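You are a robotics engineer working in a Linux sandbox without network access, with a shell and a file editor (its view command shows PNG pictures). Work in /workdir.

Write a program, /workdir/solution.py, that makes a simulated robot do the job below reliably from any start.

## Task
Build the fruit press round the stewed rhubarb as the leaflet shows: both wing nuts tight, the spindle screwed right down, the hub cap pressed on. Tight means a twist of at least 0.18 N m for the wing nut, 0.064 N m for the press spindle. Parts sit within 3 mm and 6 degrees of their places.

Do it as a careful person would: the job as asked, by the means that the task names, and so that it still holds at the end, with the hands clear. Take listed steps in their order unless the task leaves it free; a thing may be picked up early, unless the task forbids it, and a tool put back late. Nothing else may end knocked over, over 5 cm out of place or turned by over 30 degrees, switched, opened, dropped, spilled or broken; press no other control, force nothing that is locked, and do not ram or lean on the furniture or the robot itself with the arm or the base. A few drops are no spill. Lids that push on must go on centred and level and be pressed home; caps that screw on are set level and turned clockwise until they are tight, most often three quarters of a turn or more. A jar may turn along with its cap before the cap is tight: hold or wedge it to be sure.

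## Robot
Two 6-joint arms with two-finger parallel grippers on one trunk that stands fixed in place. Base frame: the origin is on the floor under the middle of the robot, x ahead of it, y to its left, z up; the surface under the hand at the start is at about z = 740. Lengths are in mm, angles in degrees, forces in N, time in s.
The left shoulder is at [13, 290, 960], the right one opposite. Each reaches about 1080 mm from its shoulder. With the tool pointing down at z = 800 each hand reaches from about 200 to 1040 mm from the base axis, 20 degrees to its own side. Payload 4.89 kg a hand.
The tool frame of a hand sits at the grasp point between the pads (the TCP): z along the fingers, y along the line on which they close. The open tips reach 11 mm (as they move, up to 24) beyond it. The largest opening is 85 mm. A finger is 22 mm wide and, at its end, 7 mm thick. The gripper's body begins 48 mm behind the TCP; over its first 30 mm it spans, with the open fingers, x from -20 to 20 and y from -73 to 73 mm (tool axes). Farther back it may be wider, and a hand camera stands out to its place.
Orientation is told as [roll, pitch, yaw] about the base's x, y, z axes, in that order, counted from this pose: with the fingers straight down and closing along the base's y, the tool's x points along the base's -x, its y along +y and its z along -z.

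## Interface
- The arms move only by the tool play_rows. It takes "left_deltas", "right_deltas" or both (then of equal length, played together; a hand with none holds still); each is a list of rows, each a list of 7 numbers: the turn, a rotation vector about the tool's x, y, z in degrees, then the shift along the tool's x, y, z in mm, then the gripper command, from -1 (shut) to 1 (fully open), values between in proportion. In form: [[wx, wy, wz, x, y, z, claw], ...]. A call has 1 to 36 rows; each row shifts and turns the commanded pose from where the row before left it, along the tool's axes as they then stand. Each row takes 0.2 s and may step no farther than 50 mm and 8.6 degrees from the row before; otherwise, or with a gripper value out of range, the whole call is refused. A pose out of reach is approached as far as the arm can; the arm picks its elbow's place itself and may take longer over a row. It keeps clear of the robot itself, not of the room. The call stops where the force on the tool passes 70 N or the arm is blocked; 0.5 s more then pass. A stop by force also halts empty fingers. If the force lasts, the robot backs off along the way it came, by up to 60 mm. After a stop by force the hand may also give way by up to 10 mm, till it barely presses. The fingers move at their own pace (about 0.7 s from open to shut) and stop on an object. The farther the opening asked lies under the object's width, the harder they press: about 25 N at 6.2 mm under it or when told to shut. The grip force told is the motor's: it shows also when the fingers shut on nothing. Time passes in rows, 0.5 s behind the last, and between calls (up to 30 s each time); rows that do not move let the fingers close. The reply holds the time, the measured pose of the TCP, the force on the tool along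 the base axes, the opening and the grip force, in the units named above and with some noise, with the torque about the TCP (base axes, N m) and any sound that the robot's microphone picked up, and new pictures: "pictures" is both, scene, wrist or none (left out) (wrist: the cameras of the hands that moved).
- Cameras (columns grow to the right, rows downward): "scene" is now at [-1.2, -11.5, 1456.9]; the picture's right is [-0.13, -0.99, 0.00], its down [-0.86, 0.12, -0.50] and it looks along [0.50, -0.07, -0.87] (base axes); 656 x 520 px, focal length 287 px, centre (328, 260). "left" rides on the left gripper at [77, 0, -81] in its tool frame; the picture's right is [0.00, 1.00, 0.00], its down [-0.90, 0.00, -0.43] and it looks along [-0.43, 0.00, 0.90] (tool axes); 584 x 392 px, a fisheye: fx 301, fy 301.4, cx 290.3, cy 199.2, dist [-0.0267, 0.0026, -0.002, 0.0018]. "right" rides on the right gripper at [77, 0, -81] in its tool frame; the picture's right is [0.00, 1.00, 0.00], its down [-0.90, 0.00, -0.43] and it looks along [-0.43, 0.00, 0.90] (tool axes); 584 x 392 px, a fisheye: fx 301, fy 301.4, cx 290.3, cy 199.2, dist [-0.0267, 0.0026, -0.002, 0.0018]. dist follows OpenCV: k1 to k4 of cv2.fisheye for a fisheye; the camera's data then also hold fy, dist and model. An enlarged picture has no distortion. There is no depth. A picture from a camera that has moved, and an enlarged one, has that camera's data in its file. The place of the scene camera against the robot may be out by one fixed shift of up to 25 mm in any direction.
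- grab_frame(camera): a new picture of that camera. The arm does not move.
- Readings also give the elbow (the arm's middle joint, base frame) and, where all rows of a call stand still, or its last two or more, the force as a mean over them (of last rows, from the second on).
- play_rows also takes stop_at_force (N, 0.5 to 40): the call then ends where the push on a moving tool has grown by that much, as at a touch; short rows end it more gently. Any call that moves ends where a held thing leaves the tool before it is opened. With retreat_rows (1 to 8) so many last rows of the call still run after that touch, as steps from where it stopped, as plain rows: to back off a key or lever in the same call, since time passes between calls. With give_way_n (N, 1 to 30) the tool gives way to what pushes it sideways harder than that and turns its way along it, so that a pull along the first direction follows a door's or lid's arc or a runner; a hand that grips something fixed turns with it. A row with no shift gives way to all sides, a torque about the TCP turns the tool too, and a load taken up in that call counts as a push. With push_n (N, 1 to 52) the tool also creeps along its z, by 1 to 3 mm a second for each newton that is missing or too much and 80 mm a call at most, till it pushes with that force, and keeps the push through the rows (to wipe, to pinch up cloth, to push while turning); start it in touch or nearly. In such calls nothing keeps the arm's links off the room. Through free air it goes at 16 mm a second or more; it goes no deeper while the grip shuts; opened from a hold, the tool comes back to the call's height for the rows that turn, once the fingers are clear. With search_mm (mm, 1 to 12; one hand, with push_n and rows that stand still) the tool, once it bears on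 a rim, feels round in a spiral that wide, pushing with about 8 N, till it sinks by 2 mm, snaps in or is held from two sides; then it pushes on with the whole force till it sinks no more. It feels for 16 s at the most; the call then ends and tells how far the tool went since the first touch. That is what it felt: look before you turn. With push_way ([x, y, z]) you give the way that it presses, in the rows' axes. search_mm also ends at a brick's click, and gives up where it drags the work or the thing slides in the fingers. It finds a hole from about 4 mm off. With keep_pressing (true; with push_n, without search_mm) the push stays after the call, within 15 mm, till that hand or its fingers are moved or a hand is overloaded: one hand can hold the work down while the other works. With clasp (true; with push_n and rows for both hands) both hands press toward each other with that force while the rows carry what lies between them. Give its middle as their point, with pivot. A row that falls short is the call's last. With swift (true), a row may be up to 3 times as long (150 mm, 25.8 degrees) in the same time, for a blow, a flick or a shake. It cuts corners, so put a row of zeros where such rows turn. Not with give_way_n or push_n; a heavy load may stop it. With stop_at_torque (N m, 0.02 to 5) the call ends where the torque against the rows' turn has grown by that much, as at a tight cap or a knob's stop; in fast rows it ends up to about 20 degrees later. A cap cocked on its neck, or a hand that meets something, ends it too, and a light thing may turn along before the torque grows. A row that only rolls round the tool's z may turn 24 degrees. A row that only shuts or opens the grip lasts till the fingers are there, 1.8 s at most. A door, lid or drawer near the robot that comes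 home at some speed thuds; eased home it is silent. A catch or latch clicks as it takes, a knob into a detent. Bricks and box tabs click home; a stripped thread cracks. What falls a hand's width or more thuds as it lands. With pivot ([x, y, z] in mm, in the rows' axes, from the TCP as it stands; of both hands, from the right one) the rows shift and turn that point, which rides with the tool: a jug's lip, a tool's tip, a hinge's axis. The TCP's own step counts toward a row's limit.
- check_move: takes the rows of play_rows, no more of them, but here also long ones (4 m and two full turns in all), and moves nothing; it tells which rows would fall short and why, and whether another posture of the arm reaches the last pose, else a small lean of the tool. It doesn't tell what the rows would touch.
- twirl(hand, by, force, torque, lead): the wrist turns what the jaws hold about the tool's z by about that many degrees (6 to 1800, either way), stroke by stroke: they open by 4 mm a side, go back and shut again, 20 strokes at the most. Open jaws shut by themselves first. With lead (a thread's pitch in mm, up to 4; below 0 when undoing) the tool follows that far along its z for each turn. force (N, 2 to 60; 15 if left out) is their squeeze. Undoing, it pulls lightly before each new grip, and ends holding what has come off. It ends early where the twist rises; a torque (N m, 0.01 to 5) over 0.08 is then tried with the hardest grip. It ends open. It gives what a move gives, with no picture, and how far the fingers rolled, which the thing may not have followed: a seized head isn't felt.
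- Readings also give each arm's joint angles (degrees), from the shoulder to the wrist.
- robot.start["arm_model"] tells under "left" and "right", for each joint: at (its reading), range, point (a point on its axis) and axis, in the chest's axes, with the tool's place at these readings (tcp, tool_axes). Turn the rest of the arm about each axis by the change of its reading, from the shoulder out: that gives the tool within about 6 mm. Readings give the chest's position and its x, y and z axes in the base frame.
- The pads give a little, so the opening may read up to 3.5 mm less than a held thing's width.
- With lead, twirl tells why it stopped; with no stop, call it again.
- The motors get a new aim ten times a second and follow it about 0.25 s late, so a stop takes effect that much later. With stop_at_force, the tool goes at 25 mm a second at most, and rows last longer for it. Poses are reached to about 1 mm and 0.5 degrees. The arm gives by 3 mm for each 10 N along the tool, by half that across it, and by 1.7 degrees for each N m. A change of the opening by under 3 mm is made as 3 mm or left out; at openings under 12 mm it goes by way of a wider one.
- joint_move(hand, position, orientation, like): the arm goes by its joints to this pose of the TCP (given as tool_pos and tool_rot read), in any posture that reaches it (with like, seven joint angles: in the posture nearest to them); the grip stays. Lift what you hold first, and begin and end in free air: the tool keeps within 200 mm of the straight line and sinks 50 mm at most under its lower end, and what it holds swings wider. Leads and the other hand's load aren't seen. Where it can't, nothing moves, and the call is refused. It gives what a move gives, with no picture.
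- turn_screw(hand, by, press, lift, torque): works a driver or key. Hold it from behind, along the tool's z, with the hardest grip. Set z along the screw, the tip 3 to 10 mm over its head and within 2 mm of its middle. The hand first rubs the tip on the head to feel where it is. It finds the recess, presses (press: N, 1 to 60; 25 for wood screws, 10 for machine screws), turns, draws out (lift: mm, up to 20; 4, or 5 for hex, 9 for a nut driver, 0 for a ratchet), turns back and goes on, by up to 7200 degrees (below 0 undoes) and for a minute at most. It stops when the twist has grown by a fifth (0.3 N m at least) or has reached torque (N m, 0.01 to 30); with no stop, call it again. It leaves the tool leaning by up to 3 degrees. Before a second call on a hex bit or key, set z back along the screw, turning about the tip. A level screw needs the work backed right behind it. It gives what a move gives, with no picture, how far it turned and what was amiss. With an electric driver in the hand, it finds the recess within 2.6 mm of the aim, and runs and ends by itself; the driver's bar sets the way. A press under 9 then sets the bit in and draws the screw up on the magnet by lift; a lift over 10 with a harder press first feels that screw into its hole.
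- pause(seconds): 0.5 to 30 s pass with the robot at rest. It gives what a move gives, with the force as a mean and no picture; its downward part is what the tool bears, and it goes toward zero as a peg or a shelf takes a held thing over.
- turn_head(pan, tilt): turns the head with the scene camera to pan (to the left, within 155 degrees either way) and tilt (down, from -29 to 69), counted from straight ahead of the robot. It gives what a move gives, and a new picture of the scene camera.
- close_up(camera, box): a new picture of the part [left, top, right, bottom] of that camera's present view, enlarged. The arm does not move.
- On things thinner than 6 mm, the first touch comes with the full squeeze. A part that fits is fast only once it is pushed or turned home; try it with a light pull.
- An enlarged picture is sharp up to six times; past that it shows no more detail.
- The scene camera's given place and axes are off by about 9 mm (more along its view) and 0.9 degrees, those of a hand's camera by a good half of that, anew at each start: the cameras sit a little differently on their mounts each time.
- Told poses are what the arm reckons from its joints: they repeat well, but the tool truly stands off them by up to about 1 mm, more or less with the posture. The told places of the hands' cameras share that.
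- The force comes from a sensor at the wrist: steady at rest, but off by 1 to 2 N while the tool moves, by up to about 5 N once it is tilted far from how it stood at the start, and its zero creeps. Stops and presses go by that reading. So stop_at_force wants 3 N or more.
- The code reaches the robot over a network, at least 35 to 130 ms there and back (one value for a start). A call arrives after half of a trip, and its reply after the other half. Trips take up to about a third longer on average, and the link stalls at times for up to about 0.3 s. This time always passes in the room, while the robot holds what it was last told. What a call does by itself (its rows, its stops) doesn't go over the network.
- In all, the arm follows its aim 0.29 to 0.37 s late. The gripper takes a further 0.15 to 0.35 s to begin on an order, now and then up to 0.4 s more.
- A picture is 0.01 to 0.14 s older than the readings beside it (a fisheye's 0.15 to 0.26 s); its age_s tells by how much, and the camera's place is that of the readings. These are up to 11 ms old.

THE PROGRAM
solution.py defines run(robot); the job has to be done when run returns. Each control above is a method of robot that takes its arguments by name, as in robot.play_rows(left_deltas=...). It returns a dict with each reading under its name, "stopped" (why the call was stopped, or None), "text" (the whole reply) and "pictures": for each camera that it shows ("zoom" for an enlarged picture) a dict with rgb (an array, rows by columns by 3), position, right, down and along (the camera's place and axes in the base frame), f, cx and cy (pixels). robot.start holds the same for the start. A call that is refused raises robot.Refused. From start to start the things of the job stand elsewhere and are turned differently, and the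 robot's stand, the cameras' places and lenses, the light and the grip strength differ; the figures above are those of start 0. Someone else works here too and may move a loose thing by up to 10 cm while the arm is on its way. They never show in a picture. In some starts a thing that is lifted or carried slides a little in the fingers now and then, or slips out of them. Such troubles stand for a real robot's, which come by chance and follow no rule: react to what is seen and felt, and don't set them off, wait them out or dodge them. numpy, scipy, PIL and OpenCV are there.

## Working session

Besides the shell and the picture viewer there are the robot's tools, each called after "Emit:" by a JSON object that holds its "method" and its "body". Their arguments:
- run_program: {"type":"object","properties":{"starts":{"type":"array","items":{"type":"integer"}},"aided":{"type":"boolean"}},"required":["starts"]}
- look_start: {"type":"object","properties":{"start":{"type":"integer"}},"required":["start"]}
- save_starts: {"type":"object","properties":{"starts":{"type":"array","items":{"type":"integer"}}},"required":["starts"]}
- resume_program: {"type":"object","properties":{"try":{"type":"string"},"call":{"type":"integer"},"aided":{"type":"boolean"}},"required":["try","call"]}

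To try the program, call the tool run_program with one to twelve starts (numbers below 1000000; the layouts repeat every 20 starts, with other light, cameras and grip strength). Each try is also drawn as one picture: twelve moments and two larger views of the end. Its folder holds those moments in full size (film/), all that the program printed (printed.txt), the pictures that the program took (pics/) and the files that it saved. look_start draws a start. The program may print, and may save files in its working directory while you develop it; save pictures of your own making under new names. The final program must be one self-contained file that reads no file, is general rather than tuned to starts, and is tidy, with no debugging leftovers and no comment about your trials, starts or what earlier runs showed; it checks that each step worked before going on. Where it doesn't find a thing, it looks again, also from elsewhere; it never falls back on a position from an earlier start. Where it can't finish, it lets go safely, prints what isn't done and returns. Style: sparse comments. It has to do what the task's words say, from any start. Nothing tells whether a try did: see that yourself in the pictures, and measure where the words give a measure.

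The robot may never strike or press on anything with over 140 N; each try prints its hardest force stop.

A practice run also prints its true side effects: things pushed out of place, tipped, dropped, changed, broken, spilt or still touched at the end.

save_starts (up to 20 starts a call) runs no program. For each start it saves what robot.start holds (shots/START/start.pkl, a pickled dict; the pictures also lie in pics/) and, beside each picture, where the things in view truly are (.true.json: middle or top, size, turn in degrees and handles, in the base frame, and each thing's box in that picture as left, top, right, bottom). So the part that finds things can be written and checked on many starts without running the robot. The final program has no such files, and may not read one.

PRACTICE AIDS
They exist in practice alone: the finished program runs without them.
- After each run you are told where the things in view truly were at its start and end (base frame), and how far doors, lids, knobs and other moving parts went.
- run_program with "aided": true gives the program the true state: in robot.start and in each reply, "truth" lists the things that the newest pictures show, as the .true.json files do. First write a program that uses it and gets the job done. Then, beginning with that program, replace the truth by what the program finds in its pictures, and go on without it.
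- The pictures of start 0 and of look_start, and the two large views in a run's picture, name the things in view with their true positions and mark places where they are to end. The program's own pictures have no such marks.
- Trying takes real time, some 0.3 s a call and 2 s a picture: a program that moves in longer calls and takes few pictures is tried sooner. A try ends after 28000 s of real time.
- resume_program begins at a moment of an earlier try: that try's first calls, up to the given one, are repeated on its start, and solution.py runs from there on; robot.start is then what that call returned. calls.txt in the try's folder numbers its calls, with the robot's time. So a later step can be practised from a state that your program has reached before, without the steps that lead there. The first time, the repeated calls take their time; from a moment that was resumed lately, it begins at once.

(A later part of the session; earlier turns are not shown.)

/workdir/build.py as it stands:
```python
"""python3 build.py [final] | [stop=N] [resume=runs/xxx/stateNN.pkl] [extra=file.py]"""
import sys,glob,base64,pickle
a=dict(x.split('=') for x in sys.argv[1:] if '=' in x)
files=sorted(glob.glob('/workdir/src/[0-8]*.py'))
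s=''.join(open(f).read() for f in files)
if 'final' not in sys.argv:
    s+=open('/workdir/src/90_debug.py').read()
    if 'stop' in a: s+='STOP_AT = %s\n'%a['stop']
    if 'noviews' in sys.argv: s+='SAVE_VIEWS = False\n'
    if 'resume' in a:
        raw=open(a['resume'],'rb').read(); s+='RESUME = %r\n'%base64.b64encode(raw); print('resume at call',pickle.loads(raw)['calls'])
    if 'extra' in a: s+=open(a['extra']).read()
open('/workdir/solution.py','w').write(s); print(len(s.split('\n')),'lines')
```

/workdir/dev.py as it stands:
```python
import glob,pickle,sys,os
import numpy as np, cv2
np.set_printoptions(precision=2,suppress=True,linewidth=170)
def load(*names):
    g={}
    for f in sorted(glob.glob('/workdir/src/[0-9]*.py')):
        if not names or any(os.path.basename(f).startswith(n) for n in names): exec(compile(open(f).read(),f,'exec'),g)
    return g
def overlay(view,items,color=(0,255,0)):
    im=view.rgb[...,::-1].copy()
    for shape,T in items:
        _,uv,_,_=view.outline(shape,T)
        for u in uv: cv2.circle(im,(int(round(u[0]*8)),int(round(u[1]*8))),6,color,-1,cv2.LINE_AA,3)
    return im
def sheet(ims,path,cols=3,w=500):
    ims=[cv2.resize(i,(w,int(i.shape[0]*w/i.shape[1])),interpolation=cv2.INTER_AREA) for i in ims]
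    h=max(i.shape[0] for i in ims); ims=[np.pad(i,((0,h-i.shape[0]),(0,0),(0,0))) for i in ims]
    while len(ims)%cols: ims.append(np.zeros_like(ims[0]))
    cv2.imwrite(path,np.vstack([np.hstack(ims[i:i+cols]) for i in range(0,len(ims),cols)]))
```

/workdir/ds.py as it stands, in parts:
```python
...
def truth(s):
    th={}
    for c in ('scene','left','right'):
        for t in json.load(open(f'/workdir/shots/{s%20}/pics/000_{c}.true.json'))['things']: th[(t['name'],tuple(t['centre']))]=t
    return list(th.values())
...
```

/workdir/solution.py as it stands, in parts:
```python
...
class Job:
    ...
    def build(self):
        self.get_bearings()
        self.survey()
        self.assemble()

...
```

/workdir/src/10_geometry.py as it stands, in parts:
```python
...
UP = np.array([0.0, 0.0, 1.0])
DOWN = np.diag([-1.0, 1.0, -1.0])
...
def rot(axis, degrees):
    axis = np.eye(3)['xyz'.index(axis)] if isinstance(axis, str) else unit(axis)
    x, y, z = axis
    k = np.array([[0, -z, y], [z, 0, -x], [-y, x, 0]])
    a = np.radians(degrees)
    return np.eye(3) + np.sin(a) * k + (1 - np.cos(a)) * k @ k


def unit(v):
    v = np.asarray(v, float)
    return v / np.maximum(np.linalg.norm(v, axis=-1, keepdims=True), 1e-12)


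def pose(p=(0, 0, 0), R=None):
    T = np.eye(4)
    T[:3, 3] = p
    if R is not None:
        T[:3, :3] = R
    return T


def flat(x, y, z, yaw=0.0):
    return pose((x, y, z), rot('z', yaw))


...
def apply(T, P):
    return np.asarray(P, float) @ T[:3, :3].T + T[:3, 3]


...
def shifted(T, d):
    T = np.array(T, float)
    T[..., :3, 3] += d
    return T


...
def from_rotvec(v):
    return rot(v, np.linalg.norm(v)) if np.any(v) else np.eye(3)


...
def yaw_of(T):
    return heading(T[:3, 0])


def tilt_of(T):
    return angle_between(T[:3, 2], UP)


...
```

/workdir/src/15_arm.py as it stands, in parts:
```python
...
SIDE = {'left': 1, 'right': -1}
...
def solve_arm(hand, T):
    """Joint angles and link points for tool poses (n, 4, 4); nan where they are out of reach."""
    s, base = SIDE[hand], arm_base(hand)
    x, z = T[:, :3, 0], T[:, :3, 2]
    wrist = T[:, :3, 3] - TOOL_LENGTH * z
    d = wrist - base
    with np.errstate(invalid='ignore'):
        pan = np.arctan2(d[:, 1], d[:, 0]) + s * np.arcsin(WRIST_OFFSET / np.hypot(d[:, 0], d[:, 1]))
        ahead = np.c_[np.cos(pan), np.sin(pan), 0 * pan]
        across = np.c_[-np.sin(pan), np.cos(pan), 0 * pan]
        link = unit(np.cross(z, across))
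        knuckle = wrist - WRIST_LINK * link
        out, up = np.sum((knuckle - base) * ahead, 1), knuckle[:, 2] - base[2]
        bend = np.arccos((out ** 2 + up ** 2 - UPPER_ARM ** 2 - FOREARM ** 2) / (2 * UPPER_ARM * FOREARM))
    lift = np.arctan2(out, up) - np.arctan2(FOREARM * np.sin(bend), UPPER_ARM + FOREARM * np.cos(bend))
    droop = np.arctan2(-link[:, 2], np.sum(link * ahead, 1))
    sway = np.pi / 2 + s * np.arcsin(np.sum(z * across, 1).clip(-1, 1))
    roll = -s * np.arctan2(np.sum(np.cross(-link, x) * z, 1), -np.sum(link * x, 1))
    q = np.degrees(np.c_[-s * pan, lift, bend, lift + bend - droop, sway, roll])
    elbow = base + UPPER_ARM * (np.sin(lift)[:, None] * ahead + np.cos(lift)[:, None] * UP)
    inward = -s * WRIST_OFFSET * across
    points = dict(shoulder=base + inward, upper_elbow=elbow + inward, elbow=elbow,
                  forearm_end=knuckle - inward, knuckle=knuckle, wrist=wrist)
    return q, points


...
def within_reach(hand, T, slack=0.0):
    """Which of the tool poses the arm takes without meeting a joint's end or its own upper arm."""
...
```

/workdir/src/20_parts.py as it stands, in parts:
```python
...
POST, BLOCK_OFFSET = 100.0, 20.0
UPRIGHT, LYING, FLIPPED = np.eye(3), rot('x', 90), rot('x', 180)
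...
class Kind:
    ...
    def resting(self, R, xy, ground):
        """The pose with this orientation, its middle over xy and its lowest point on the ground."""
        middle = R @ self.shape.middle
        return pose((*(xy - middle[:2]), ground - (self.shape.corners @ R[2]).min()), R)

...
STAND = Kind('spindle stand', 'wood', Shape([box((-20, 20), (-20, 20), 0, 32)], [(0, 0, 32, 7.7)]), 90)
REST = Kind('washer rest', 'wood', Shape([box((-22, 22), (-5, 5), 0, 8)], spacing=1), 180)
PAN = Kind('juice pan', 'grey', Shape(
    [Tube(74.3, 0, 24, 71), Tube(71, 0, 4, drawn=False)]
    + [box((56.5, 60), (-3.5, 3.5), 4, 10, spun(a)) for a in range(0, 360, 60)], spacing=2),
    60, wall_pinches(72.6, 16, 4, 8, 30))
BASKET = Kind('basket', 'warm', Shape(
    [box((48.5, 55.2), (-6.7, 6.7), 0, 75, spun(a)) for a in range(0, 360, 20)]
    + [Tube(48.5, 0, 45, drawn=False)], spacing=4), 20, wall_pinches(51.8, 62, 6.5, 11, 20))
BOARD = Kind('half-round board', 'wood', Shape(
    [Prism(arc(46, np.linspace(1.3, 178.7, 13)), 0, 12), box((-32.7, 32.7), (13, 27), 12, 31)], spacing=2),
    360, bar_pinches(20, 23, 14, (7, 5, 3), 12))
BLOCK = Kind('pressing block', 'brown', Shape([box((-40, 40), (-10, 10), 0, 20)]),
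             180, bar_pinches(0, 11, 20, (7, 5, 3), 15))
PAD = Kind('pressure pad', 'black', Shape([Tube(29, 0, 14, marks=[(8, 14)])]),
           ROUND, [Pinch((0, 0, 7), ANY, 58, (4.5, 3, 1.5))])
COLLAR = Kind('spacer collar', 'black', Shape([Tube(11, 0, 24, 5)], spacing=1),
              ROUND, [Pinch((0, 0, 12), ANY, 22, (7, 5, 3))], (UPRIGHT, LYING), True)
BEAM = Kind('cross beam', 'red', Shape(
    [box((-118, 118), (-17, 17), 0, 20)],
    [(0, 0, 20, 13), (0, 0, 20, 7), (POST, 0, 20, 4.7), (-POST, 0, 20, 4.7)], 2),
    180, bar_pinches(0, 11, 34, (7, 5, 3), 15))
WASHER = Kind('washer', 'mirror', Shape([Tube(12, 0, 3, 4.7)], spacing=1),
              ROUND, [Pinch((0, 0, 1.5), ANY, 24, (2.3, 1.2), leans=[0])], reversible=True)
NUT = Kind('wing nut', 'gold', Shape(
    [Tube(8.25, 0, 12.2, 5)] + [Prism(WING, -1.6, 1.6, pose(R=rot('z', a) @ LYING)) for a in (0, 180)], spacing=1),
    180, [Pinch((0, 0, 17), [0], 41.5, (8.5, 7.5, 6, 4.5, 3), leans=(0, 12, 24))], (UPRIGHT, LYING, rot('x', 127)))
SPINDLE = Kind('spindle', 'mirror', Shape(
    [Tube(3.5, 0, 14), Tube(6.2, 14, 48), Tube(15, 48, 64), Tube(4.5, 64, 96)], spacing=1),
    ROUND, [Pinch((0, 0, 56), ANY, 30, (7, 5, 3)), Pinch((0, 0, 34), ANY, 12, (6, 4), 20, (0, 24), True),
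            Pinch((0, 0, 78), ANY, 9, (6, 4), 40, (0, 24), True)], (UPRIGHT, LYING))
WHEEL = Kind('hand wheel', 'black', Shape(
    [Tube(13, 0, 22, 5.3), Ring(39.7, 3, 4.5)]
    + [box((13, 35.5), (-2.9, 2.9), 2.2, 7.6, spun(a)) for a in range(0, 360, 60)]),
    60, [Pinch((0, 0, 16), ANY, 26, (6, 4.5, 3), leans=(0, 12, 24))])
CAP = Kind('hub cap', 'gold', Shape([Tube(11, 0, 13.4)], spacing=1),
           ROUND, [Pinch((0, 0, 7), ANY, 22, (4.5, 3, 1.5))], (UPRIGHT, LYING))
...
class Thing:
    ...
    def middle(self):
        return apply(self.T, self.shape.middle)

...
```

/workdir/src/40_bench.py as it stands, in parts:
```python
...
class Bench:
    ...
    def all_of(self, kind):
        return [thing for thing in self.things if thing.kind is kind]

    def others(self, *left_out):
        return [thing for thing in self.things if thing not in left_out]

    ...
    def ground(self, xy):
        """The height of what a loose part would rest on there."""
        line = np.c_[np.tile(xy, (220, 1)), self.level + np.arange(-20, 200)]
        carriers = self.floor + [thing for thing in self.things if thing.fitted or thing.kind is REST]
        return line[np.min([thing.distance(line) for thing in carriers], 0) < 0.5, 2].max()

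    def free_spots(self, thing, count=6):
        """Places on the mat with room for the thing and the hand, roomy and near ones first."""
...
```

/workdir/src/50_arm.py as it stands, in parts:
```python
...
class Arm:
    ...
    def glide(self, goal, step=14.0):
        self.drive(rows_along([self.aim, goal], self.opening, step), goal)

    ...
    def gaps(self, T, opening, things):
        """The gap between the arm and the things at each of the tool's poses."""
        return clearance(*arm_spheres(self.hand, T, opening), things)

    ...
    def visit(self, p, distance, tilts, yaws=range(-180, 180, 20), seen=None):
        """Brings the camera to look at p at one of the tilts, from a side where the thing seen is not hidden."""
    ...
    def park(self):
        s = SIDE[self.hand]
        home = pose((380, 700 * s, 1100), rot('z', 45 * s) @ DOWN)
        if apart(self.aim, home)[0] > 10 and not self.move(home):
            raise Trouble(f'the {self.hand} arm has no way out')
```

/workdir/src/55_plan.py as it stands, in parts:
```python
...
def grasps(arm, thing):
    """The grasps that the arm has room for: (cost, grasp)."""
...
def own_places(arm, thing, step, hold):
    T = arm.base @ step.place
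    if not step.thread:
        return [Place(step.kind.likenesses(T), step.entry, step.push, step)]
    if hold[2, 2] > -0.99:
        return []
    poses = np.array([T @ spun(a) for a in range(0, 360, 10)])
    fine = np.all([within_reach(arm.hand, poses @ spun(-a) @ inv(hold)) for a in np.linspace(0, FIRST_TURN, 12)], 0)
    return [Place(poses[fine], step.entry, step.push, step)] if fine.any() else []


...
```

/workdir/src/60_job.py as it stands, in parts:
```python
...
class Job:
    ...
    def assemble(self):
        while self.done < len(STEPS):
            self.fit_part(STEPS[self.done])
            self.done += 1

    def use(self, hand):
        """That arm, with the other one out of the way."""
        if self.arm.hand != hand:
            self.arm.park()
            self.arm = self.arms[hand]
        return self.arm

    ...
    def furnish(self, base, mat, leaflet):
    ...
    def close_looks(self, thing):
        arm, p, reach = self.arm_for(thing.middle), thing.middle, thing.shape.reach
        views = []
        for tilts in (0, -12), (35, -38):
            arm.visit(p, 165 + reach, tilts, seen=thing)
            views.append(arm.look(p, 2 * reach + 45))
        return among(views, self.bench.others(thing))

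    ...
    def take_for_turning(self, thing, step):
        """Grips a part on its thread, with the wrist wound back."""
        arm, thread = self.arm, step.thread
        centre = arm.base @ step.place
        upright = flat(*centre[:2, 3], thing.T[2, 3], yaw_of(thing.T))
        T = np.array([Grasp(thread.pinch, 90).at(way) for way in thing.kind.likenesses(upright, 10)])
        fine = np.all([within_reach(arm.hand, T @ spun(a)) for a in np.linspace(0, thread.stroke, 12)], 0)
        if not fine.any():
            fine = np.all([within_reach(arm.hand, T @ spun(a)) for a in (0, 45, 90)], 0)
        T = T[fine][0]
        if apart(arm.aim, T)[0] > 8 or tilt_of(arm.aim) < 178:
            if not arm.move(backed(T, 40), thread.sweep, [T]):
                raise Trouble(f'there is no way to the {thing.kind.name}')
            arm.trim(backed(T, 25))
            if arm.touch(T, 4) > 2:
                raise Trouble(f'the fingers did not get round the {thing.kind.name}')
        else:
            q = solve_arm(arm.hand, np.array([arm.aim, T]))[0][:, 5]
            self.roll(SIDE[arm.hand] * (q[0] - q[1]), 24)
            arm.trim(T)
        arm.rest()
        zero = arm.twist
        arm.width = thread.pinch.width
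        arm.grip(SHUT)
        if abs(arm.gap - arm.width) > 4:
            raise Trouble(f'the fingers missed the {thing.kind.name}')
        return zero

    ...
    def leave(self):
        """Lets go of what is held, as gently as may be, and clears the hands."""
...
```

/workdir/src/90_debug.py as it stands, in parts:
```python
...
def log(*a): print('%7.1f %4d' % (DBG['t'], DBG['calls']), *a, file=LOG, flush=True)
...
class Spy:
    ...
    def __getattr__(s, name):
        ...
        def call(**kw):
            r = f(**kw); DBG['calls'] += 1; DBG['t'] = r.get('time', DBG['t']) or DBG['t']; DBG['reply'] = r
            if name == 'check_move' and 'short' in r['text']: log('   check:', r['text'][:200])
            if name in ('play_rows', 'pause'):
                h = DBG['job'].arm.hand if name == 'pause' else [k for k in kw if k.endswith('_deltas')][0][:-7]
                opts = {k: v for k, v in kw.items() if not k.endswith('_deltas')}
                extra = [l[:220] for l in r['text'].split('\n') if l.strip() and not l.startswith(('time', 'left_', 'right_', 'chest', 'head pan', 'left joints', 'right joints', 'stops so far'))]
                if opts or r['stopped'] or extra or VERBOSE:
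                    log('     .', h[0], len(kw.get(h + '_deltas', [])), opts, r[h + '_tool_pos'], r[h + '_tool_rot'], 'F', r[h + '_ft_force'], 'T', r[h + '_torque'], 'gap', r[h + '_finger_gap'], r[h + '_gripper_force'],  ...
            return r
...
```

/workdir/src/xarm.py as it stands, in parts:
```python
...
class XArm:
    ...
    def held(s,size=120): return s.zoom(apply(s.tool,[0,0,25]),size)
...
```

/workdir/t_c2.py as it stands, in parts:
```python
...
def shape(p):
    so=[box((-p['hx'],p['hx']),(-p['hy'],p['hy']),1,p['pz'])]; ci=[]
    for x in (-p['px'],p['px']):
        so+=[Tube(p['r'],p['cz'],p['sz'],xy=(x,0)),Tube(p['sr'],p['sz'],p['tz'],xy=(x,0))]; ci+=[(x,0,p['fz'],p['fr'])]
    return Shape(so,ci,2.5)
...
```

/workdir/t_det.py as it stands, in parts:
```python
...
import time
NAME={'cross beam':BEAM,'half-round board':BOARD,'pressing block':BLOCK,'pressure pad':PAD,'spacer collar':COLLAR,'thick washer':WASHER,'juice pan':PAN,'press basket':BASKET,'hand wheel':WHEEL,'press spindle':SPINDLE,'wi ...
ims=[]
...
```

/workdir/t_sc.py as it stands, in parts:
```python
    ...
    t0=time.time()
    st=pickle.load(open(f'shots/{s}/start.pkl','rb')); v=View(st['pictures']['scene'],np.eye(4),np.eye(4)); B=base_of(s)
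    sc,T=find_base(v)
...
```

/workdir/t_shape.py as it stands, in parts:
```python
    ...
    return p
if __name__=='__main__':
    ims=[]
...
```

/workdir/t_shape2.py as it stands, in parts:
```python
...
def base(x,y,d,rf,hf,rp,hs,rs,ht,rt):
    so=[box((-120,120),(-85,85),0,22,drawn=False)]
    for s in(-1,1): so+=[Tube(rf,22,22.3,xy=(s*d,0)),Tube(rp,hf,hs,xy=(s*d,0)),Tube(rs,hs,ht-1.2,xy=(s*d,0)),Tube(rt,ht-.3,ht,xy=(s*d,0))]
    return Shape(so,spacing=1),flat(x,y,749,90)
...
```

```bash
cd /workdir; cat > mock.py <<'E'
from dev import *
import json,time
G=load('10','15','20','30','35','36','40','50','55','60'); globals().update(G)
NAME={'cross beam':BEAM,'half-round board':BOARD,'pressing block':BLOCK,'pressure pad':PAD,'spacer collar':COLLAR,'thick washer':WASHER,'juice pan':PAN,'press basket':BASKET,'hand wheel':WHEEL,'press spindle':SPINDLE,'wing nut':NUT}
def truth(s):
    th={}
    for c in ('scene','left','right'):
        for t in json.load(open(f'/workdir/shots/{s%20}/pics/000_{c}.true.json'))['things']: th[(t['name'],tuple(t['centre']))]=t
    return list(th.values())
class Refused(Exception): pass
class Mock:
    Refused=Refused
    def __init__(m,s):
        m.start=pickle.load(open(f'shots/{s}/start.pkl','rb')); m.t=0; m.calls=0; m.gap={h:85 for h in SIDE}
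        m.T={h:pose(m.start[h+'_tool_pos'],Rotation.from_euler('xyz',m.start[h+'_tool_rot'],degrees=True).as_matrix()@DOWN) for h in SIDE}
    def reply(m,stopped=None):
        r=dict(stopped=stopped,text='')
        for h in SIDE:
            r[h+'_tool_pos']=m.T[h][:3,3].copy(); r[h+'_tool_rot']=Rotation.from_matrix(m.T[h][:3,:3]@DOWN).as_euler('xyz',degrees=True)
            r[h+'_finger_gap']=m.gap[h]; r[h+'_ft_force']=[0,0,-10]; r[h+'_torque']=[0,0,0]
        return r
    def play_rows(m,**k):
        h=[x for x in k if x.endswith('deltas')][0][:-7]; rows=np.array(k[h+'_deltas']); assert len(rows)<=36
        for r in rows:
            assert np.linalg.norm(r[3:6])<=50 and (np.linalg.norm(r[:3])<=8.6 or (abs(r[2])<=24 and not r[[0,1,3,4,5]].any())),r
            m.T[h]=m.T[h]@pose(r[3:6],from_rotvec(r[:3])); m.gap[h]=(r[6]+1)*42.5 if r[6]>-1 else m.job.arms[h].width
            if not within_reach(h,m.T[h][None],5)[0]: print('   out of reach',m.T[h][:3,3],solve_arm(h,m.T[h][None])[0])
        m.t+=0.2*len(rows)+0.6; m.calls+=1; return m.reply()
    def check_move(m,**k): assert len(list(k.values())[0])<=36; m.calls+=1; return dict(text='ok')
    def pause(m,seconds): m.t+=seconds; return m.reply()
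def touch(self,T,force,step=4):
    short=6 if self.held else 0
    if not self.held and self.gaps(T[None],self.gap,self.bench.floor)[0]<-1: short=4
    self.glide(shifted(T,-short*unit(T[:3,3]-self.aim[:3,3])),step); return short
Arm.touch=touch; Arm.look=lambda s,p,size:type('V',(),{})()
def inspect(self,thing):
    self.close_looks(thing)
    if not thing.fitted and thing.bottom<760 and 0<tilt_of(thing.T)<30 and getattr(thing,'put',0): thing.T=thing.kind.resting(rot('z',yaw_of(thing.T)),thing.middle[:2],749)
    if thing.kind is NUT and thing.bottom<760 and tilt_of(thing.T)>95 and getattr(thing,'put',0): thing.T=thing.kind.resting(rot('z',yaw_of(thing.T))@LYING,thing.middle[:2],749)
    return 1
Job.inspect=inspect; Job.last_look=lambda s,t:None; Job.check_hold=lambda s:None
_turn=Job.turn
Job.turn=lambda s,thing,thread,*a,**k:_turn(s,thing,thread,*a,**k) or thing.T[2,3]<749+thread.seat
Job.tighten=lambda *a:True
_lower=Job.lower
def lower(s,place,T):
    s.arm.held.put=1
    if not place.step or tilt_of(T)<175: print('  [%s->%s tilt %.0f]'%(s.arm.held.kind.name.split()[-1],'own' if place.step else T[:2,3].round(),180-tilt_of(T)),end='')
    _lower(s,place,T)
Job.lower=lower
_plans=G['plans']
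def plans(arms,thing,step):
    for arm,g in _plans(arms,thing,step):
        if g.lean or g.pinch.rough or arm is not arms[0]: print('  (%s %s lean %d depth %.1f%s)'%(thing.kind.name.split()[-1],arm.hand,g.lean,g.depth,' rough' if g.pinch.rough else ''),end='')
        yield arm,g
G['plans']=plans
_rec=Job.recover
def rec(s,step): print('  TROUBLE',sys.exc_info()[1]); _rec(s,step)
Job.recover=rec
def setup(s):
    m=Mock(s); job=m.job=Job(m); tr=truth(s); w=[t for t in tr if 'washer' in t['name']]
    B=np.array([w[0]['centre'][0]-55,max(t['centre'][1] for t in w)+170,749.]); b=job.bench
    for a in job.arms.values(): a.park(); a.base=flat(*B,-90)
    job.furnish(flat(*B,-90),flat(*(B+(44,2,0)),-90),flat(B[0]+260,B[1]-50,740,-90))
    for hand in SIDE:
        arm=job.use(hand); sg=-SIDE[hand]
        for point,distance,yaw,tilt in [((0,0,40),270,0,0),((0,0,60),270,-60,10),((0,0,60),270,70,20),((-POST,0,150),190,30,35),((POST,0,150),190,-30,35)]:
            arm.visit(apply(b.base.T,point),distance,(tilt,tilt-15),(sg*yaw,sg*yaw/2,0))
    for hand,x in [('right',60),('right',350),('left',-270)]:
        for y in (-24,146): job.use(hand).visit(apply(b.mat.T,(x,y,0)),320,(0,-15,15),(0,-20,20))
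    b.unseen=[]
    for t in tr:
        k=NAME[t['name']]; tilt=t['tilt'] if not(k is BLOCK and t['tilt']>80) else 0
        R=rot('z',t['yaw']+(90 if k is BLOCK or (k in(SPINDLE,COLLAR) and tilt) else 0))@rot('x',tilt if tilt>60 else 0)
        if k is SPINDLE and tilt: R=rot('z',t['yaw']+90)@LYING
        c=np.array(t['centre'],float); T=pose(c-R@k.shape.middle,R); th=Thing(k,T); g=b.ground(c[:2])
        if k is not WASHER: th.T=shifted(T,(max(g,b.ground(c[:2]+8),b.ground(c[:2]-8))-th.bottom)*UP)
        b.things.append(th)
        if k is WASHER: b.things.append(Thing(REST,flat(*c[:2],749,0))); th.T[2,3]=757
    b.things.append(Thing(STAND,flat(*(B+(150,-180,0)))))
    cap=Thing(CAP,flat(*(B+(50,-330,0)))); cap.T=flat(*b.free_spots(cap)[0]); b.things.append(cap)
    return m,job
if __name__=='__main__':
  for s in map(int,sys.argv[1:]):
    t0=time.time(); m,job=setup(s); print(s,'setup %.0fs cpu %.0f'%(m.t,time.time()-t0),end='')
    try: job.assemble(); job.leave()
    except Trouble as e: print('FAILED',e)
    print('\n   done',job.done,'sim %.0f calls %d cpu %.0f'%(m.t,m.calls,time.time()-t0),flush=True)
E
timeout 550 python3 mock.py 1 2>&1 | tail -30 | cut -c1-400
```

```text
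1 setup 75s cpu 1  [nut->[ 443. -388.] tilt 64]   out of reach [440.    40.   960.44] [[ 37.46  17.14  97.54 114.68  90.   179.55]]
  [nut->[ 461. -438.] tilt 0]  [nut->[ 479. -417.] tilt 64]   out of reach [ 440.   -160.    960.44] [[ 17.46  -0.87 118.61 117.75  90.   177.6 ]]
  (spindle right lean 0 depth 6.0 rough)  [spindle->[ 478. -421.] tilt 0]  (spindle right lean -12 depth 7.0)  [spindle->[ 590. -224.] tilt 78]   out of reach [440.   -60.   977.71] [[  28.62    6.65  107.83  114.48   90.   -179.3 ]]

   done 17 sim 1294 calls 743 cpu 35
```

```bash
cd /workdir; sed -i 's/for a in np.linspace(0, FIRST_TURN, 12)\], 0)/for a in np.linspace(0, FIRST_TURN, 21)], 0)/' src/55_plan.py; sed -i 's/np.linspace(0, thread.stroke, 12)/np.linspace(0, thread.stroke, 21)/' src/60_job.py
export OMP_NUM_THREADS=1 OPENBLAS_NUM_THREADS=1; (timeout 570 python3 mock.py 0 2 3 4 5 6 7 8 9 10 > /tmp/m1.txt 2>&1 &); timeout 570 python3 mock.py 11 12 13 14 15 16 17 18 19 > /tmp/m2.txt 2>&1; sleep 45; cat /tmp/m1.txt /tmp/m2.txt | cut -c1-700
```

```text
/workdir/src/50_arm.py:62: UserWarning: Gimbal lock detected. Setting third angle to zero since it is not possible to uniquely determine all angles.
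  reply = self.robot.play_rows(**{f'{self.hand}_deltas': deltas}, **options)
0 setup 75s cpu 1  (board left lean 12 depth 7.0)  [board->own tilt 12]  (block left lean 0 depth 7.0)  (pad right lean -12 depth 4.5)  [pad->own tilt 12]  (collar right lean -12 depth 7.0)  [collar->own tilt 12]  (collar right lean 24 depth 7.0)  [collar->own tilt 24]  [nut->[ 514. -442.] tilt 64]  (spindle right lean 0 depth 6.0 rough)  [spindle->[ 499. -256.] tilt 90]
   done 17 sim 1245 calls 674 cpu 27
2 setup 74s cpu 1  (board left lean 12 depth 7.0)  [board->own tilt 12]  (block left lean 12 depth 7.0)  [block->own tilt 12]  (collar right lean -24 depth 7.0)  [collar->own tilt 24]  (collar right lean -24 depth 7.0)  [collar->own tilt 24]  (nut left lean 0 depth 8.5)  [nut->[ 304. -217.] tilt 64]  TROUBLE the left arm has no way out
  TROUBLE the left arm has no way out
  TROUBLE the left arm has no way out
  TROUBLE the left arm has no way out
  TROUBLE the left arm has no way out
  TROUBLE the left arm has no way out
  TROUBLE the left arm has no way out
  TROUBLE the left arm has no way out
FAILED the left arm has no way out

   done 12 sim 600 calls 323 cpu 27
3 setup 80s cpu 1  [nut->[ 589. -267.] tilt 64]  [nut->[ 584. -418.] tilt 64]  (spindle right lean 0 depth 6.0 rough)  [spindle->[ 576. -295.] tilt 0]  [spindle->[ 588. -276.] tilt 0]  [spindle->[ 588. -276.] tilt 0]  [spindle->[ 588. -276.] tilt 0]  [spindle->[ 588. -276.] tilt 0]  [spindle->[ 588. -276.] tilt 0]  [spindle->[ 588. -276.] tilt 0]  [spindle->[ 588. -276.] tilt 0]  [spindle->[ 588. -276.] tilt 0]FAILED the spindle does not sit right

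   done 14 sim 1219 calls 696 cpu 30
4 setup 75s cpu 1  (pad right lean -12 depth 4.5)  [pad->own tilt 12]  (collar right lean 12 depth 7.0)  [collar->own tilt 12]  (collar right lean -24 depth 7.0)  [collar->own tilt 66]  [nut->[ 504. -442.] tilt 64]  (nut right lean 24 depth 3.0)  [nut->[ 535. -435.] tilt 24]  [nut->[ 554. -442.] tilt 64]  TROUBLE there is no way to grip the spindle
  TROUBLE there is no way to grip the spindle
  TROUBLE there is no way to grip the spindle
  TROUBLE there is no way to grip the spindle
  TROUBLE there is no way to grip the spindle
  TROUBLE there is no way to grip the spindle
  TROUBLE there is no way to grip the spindle
  TROUBLE there is no way to grip the spindle
  TROUBLE there is no way to grip the spindle
FAILED there is no way to grip the spindle

   done 14 sim 1066 calls 601 cpu 27
5 setup 76s cpu 1  (collar right lean -24 depth 7.0)  [collar->own tilt 66]FAILED the spacer collar does not sit right

   done 8 sim 635 calls 364 cpu 34
6 setup 75s cpu 1  [nut->[ 539. -267.] tilt 64]  TROUBLE there is no way to grip the wing nut
  TROUBLE there is no way to grip the wing nut
  TROUBLE there is no way to grip the wing nut
  TROUBLE there is no way to grip the wing nut
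  TROUBLE there is no way to grip the wing nut
  TROUBLE there is no way to grip the wing nut
  TROUBLE there is no way to grip the wing nut
  TROUBLE there is no way to grip the wing nut
  TROUBLE there is no way to grip the wing nut
FAILED there is no way to grip the wing nut

   done 13 sim 815 calls 455 cpu 25
7 setup 75s cpu 1  (block right lean -24 depth 7.0)  [block->own tilt 24]  (pad right lean -24 depth 3.0)  [pad->own tilt 24]  TROUBLE there is no way to grip the spacer collar
  TROUBLE there is no way to grip the spacer collar
  TROUBLE there is no way to grip the spacer collar
  TROUBLE there is no way to grip the spacer collar
  TROUBLE there is no way to grip the spacer collar
  TROUBLE there is no way to grip the spacer collar
  TROUBLE there is no way to grip the spacer collar
  TROUBLE there is no way to grip the spacer collar
  TROUBLE there is no way to grip the spacer collar
FAILED there is no way to grip the spacer collar

   done 7 sim 427 calls 227 cpu 17
8 setup 75s cpu 1  (collar right lean -24 depth 7.0)  [collar->own tilt 66]  [nut->[ 434. -343.] tilt 64]  TROUBLE there is no way to grip the wing nut
  TROUBLE there is no way to grip the wing nut
  TROUBLE there is no way to grip the wing nut
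  TROUBLE there is no way to grip the wing nut
  TROUBLE there is no way to grip the wing nut
  TROUBLE there is no way to grip the wing nut
  TROUBLE there is no way to grip the wing nut
  TROUBLE there is no way to grip the wing nut
  TROUBLE there is no way to grip the wing nut
FAILED there is no way to grip the wing nut

   done 13 sim 825 calls 455 cpu 22
9 setup 76s cpu 1  (block right lean 12 depth 5.0)  [block->own tilt 12]  (block right lean 24 depth 7.0)  [block->own tilt 24]  (collar right lean 24 depth 7.0)  [collar->own tilt 24]  TROUBLE there is no way to grip the wing nut
  TROUBLE there is no way to grip the wing nut
  TROUBLE there is no way to grip the wing nut
  TROUBLE there is no way to grip the wing nut
  TROUBLE there is no way to grip the wing nut
  TROUBLE there is no way to grip the wing nut
  TROUBLE there is no way to grip the wing nut
  TROUBLE there is no way to grip the wing nut
  TROUBLE there is no way to grip the wing nut
FAILED there is no way to grip the wing nut

   done 13 sim 815 calls 439 cpu 21
10 setup 75s cpu 1  (block right lean -24 depth 7.0)  [block->own tilt 24]  (collar right lean 24 depth 7.0)  [collar->own tilt 66]  [nut->[ 364. -217.] tilt 64]  [nut->[ 529. -391.] tilt 62]  (spindle right lean 0 depth 6.0 rough)  [spindle->[ 329. -246.] tilt 0]  [spindle->[ 337. -226.] tilt 0]  [spindle->[ 337. -226.] tilt 0]  [spindle->[ 337. -226.] tilt 0]  [spindle->[ 337. -226.] tilt 0]  [spindle->[ 337. -226.] tilt 0]  [spindle->[ 337. -226.] tilt 0]  [spindle->[ 337. -226.] tilt 0]  [spindle->[ 337. -226.] tilt 0]FAILED the spindle does not sit right

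   done 14 sim 1230 calls 699 cpu 29
11 setup 74s cpu 1  (board right lean 0 depth 7.0)  (block left lean 0 depth 7.0)  (block left lean 0 depth 7.0)  (block left lean 0 depth 7.0)  (block left lean 0 depth 7.0)  (block left lean 0 depth 7.0)  (block left lean 0 depth 7.0)  (block left lean 12 depth 7.0)  (block left lean -12 depth 7.0)  (block left lean 12 depth 7.0)  [block->own tilt 12]  (pad right lean 12 depth 1.5)  [pad->own tilt 12]  (collar right lean 24 depth 5.0)  [collar->own tilt 24]  (collar right lean -12 depth 7.0)  [collar->own tilt 12]  (nut right lean 12 depth 6.0)  [nut->[ 409. -343.] tilt 52]  (nut left lean -12 depth 6.0)  [nut->[ 368. -378.] tilt 52]  TROUBLE the left arm has no way out
  TROUBLE the left arm has no way out
  TROUBLE the left arm has no way out
  TROUBLE the left arm has no way out
  TROUBLE the left arm has no way out
  TROUBLE the left arm has no way out
  TROUBLE the left arm has no way out
  TROUBLE the left arm has no way out
FAILED the left arm has no way out

   done 13 sim 840 calls 450 cpu 61
12 setup 76s cpu 1  (block right lean -24 depth 7.0)  [block->own tilt 24]  (pad right lean -24 depth 3.0)  [pad->own tilt 24]  (collar right lean -12 depth 7.0)  [collar->own tilt 12]  [nut->[ 504. -492.] tilt 64]  [nut->[ 379. -417.] tilt 64]
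   done 17 sim 1269 calls 679 cpu 28
13 setup 76s cpu 1  (collar right lean -12 depth 7.0)  [collar->own tilt 12]  [nut->[ 384. -218.] tilt 64]  [nut->[ 459. -343.] tilt 64]  (spindle right lean 0 depth 6.0 rough)  [spindle->[ 378. -246.] tilt 0]  [spindle->[ 387. -226.] tilt 0]  [spindle->[ 387. -226.] tilt 0]  [spindle->[ 387. -226.] tilt 0]  [spindle->[ 387. -226.] tilt 0]  [spindle->[ 387. -226.] tilt 0]  [spindle->[ 387. -226.] tilt 0]  [spindle->[ 387. -226.] tilt 0]  [spindle->[ 387. -226.] tilt 0]FAILED the spindle does not sit right

   done 14 sim 1197 calls 696 cpu 34
14 setup 76s cpu 1  (block right lean 12 depth 7.0)  [block->own tilt 12]  (pad right lean -12 depth 4.5)  [pad->own tilt 12]  (collar right lean -24 depth 7.0)  [collar->own tilt 24]  (collar right lean -12 depth 7.0)  [collar->own tilt 12]  TROUBLE there is no way to grip the washer
  TROUBLE there is no way to grip the washer
  TROUBLE there is no way to grip the washer
  TROUBLE there is no way to grip the washer
  TROUBLE there is no way to grip the washer
  TROUBLE there is no way to grip the washer
  TROUBLE there is no way to grip the washer
  TROUBLE there is no way to grip the washer
  TROUBLE there is no way to grip the washer
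FAILED there is no way to grip the washer

   done 10 sim 548 calls 292 cpu 24
15 setup 74s cpu 1  (block right lean -12 depth 7.0)  [block->own tilt 12]  (collar right lean -12 depth 7.0)  [collar->own tilt 12]  [nut->[ 359. -193.] tilt 64]  (nut right lean -12 depth 8.5)  [nut->[ 359. -211.] tilt 12]  [nut->[ 504. -392.] tilt 64]  (spindle right lean -12 depth 7.0)  [spindle->[ 540. -174.] tilt 78]
   done 17 sim 1282 calls 708 cpu 32
/workdir/src/50_arm.py:62: UserWarning: Gimbal lock detected. Setting third angle to zero since it is not possible to uniquely determine all angles.
  reply = self.robot.play_rows(**{f'{self.hand}_deltas': deltas}, **options)
16 setup 75s cpu 1  (board left lean 12 depth 7.0)  [board->own tilt 12]  (block left lean -12 depth 7.0)  [block->own tilt 12]  (block right lean 12 depth 7.0)  [block->own tilt 12]  (pad right lean -24 depth 1.5)  [pad->own tilt 24]  (collar right lean -12 depth 7.0)  [collar->own tilt 12]  [collar->own tilt 90]FAILED the spacer collar does not sit right

   done 8 sim 657 calls 363 cpu 30
17 setup 78s cpu 1  TROUBLE there is no way to grip the wing nut
  TROUBLE there is no way to grip the wing nut
  TROUBLE there is no way to grip the wing nut
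  TROUBLE there is no way to grip the wing nut
  TROUBLE there is no way to grip the wing nut
  TROUBLE there is no way to grip the wing nut
  TROUBLE there is no way to grip the wing nut
  TROUBLE there is no way to grip the wing nut
  TROUBLE there is no way to grip the wing nut
FAILED there is no way to grip the wing nut

   done 12 sim 592 calls 332 cpu 20
18 setup 75s cpu 1  (pad right lean -12 depth 4.5)  [pad->own tilt 12]  (collar right lean -12 depth 7.0)  [collar->own tilt 12]  [nut->[ 389. -217.] tilt 64]  [nut->[ 439. -342.] tilt 64]  (spindle right lean 0 depth 6.0 rough)  [spindle->[ 414. -229.] tilt 0]  (spindle right lean 24 depth 7.0)  [spindle->[ 590. -175.] tilt 66]
   done 17 sim 1299 calls 708 cpu 30
19 setup 75s cpu 1  (block right lean -12 depth 7.0)  [block->own tilt 12]  (pad right lean -24 depth 3.0)  [pad->own tilt 24]  [nut->[ 429. -392.] tilt 64]  (nut right lean 24 depth 3.0)  [nut->[ 416. -420.] tilt 53]  (spindle right lean -12 depth 7.0)  [spindle->[ 540. -224.] tilt 78]
   done 17 sim 1282 calls 693 cpu 29
```

```bash
cd /workdir; cat > t_plan.py <<'E'
from mock import *
def why(job,kind,step):
    b=job.bench
    for th in b.all_of(kind):
        print(' ',kind.name,th.middle,'tilt %.0f yaw %.0f bottom %.1f'%(tilt_of(th.T),yaw_of(th.T),th.bottom),'near:',[(o.kind.name.split()[-1],round(o.distance(apply(th.T,th.shape.cloud)).min())) for o in b.others(th)+b.room if o.distance(apply(th.T,th.shape.cloud)).min()<30])
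        for h,arm in job.arms.items():
            g=grasps(arm,th); print('    ',h,len(g),sorted({(x.lean,x.pinch.rough) for _,x in g}))
for a in sys.argv[1:]:
    s,k=a.split(':'); m,job=setup(int(s)); print(s); why(job,G[k],None)
E
export OMP_NUM_THREADS=1; python3 t_plan.py 3:SPINDLE 4:SPINDLE 10:SPINDLE 6:NUT 8:NUT 9:NUT 17:NUT 7:COLLAR 14:WASHER 2>&1 | cut -c1-330
```

```text
3
  spindle [ 750. -236.  764.] tilt 90 yaw 147 bottom 749.0 near: [('rest', 20), ('washer', 19), ('rest', 8), ('beam', 15), ('stand', -1)]
     left 0 []
     right 8 [(np.int64(-24), True), (0, True), (24, True)]
4
  spindle [ 534. -205.  764.] tilt 90 yaw -66 bottom 749.0 near: [('rest', 21), ('beam', 7), ('stand', -5)]
     left 0 []
     right 0 []
10
  spindle [ 492. -179.  764.] tilt 90 yaw 157 bottom 749.0 near: [('base', 26), ('washer', 22), ('rest', 11), ('washer', 19), ('rest', 10), ('beam', 18), ('stand', 8)]
     left 16 [(np.int64(-24), True), (0, True), (24, True)]
     right 16 [(np.int64(-24), True), (0, True), (24, True)]
6
  wing nut [ 543.   -277.    757.25] tilt 90 yaw 2 bottom 749.0 near: []
     left 22 [(np.int64(-12), False), (0, False), (12, False)]
     right 30 [(np.int64(-24), False), (np.int64(-12), False), (0, False), (12, False), (24, False)]
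  wing nut [ 533.   -397.    748.25] tilt 90 yaw -114 bottom 740.0 near: []
     left 0 []
     right 0 []
8
  wing nut [ 486.   -290.    757.25] tilt 90 yaw 8 bottom 749.0 near: [('block', 24), ('washer', 26)]
     left 22 [(np.int64(-12), False), (0, False), (12, False)]
     right 30 [(np.int64(-24), False), (np.int64(-12), False), (0, False), (12, False), (24, False)]
  wing nut [ 550.   -443.    748.25] tilt 90 yaw -109 bottom 740.0 near: []
     left 0 []
     right 0 []
9
  wing nut [ 370.   -405.    759.85] tilt 0 yaw -90 bottom 749.0 near: []
     left 40 [(np.int64(-24), False), (np.int64(-12), False), (0, False), (12, False), (24, False)]
     right 30 [(np.int64(-24), False), (np.int64(-12), False), (0, False), (12, False), (24, False)]
  wing nut [ 461.   -547.    748.25] tilt 90 yaw 85 bottom 740.0 near: []
     left 0 []
     right 0 []
17
  wing nut [ 591.   -316.    757.25] tilt 90 yaw 87 bottom 749.0 near: [('washer', 28), ('rest', 14), ('spindle', 4)]
     left 0 []
     right 0 []
  wing nut [ 508.   -339.    757.25] tilt 90 yaw -76 bottom 749.0 near: [('rest', 24)]
     left 26 [(np.int64(-24), False), (np.int64(-12), False), (0, False), (12, False), (24, False)]
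     right 30 [(np.int64(-24), False), (np.int64(-12), False), (0, False), (12, False), (24, False)]
7
  spacer collar [ 201. -138.  751.] tilt 90 yaw 0 bottom 740.0 near: [('room', 25)]
     left 0 []
     right 0 []
  spacer collar [ 357. -347.  761.] tilt 0 yaw 92 bottom 749.0 near: []
     left 350 [(np.int64(-48), False), (np.int64(-36), False), (np.int64(-24), False), (np.int64(-12), False), (0, False), (12, False), (24, False), (36, False), (48, False), (60, False)]
     right 342 [(np.int64(-48), False), (np.int64(-36), False), (np.int64(-24), False), (np.int64(-12), False), (0, False), (12, False), (24, False), (36, False), (48, False), (60, False)]
14
  washer [ 445.  -280.   758.5] tilt 0 yaw -90 bottom 757.0 near: [('rest', 0), ('spindle', 0)]
     left 0 []
     right 0 []
  washer [ 445.  -340.   758.5] tilt 0 yaw -90 bottom 757.0 near: [('rest', 0), ('spindle', 27)]
     left 12 [(0, False)]
     right 8 [(0, False)]
```

```bash
cd /workdir; python3 build.py stop=0
```

```text
1813 lines
```

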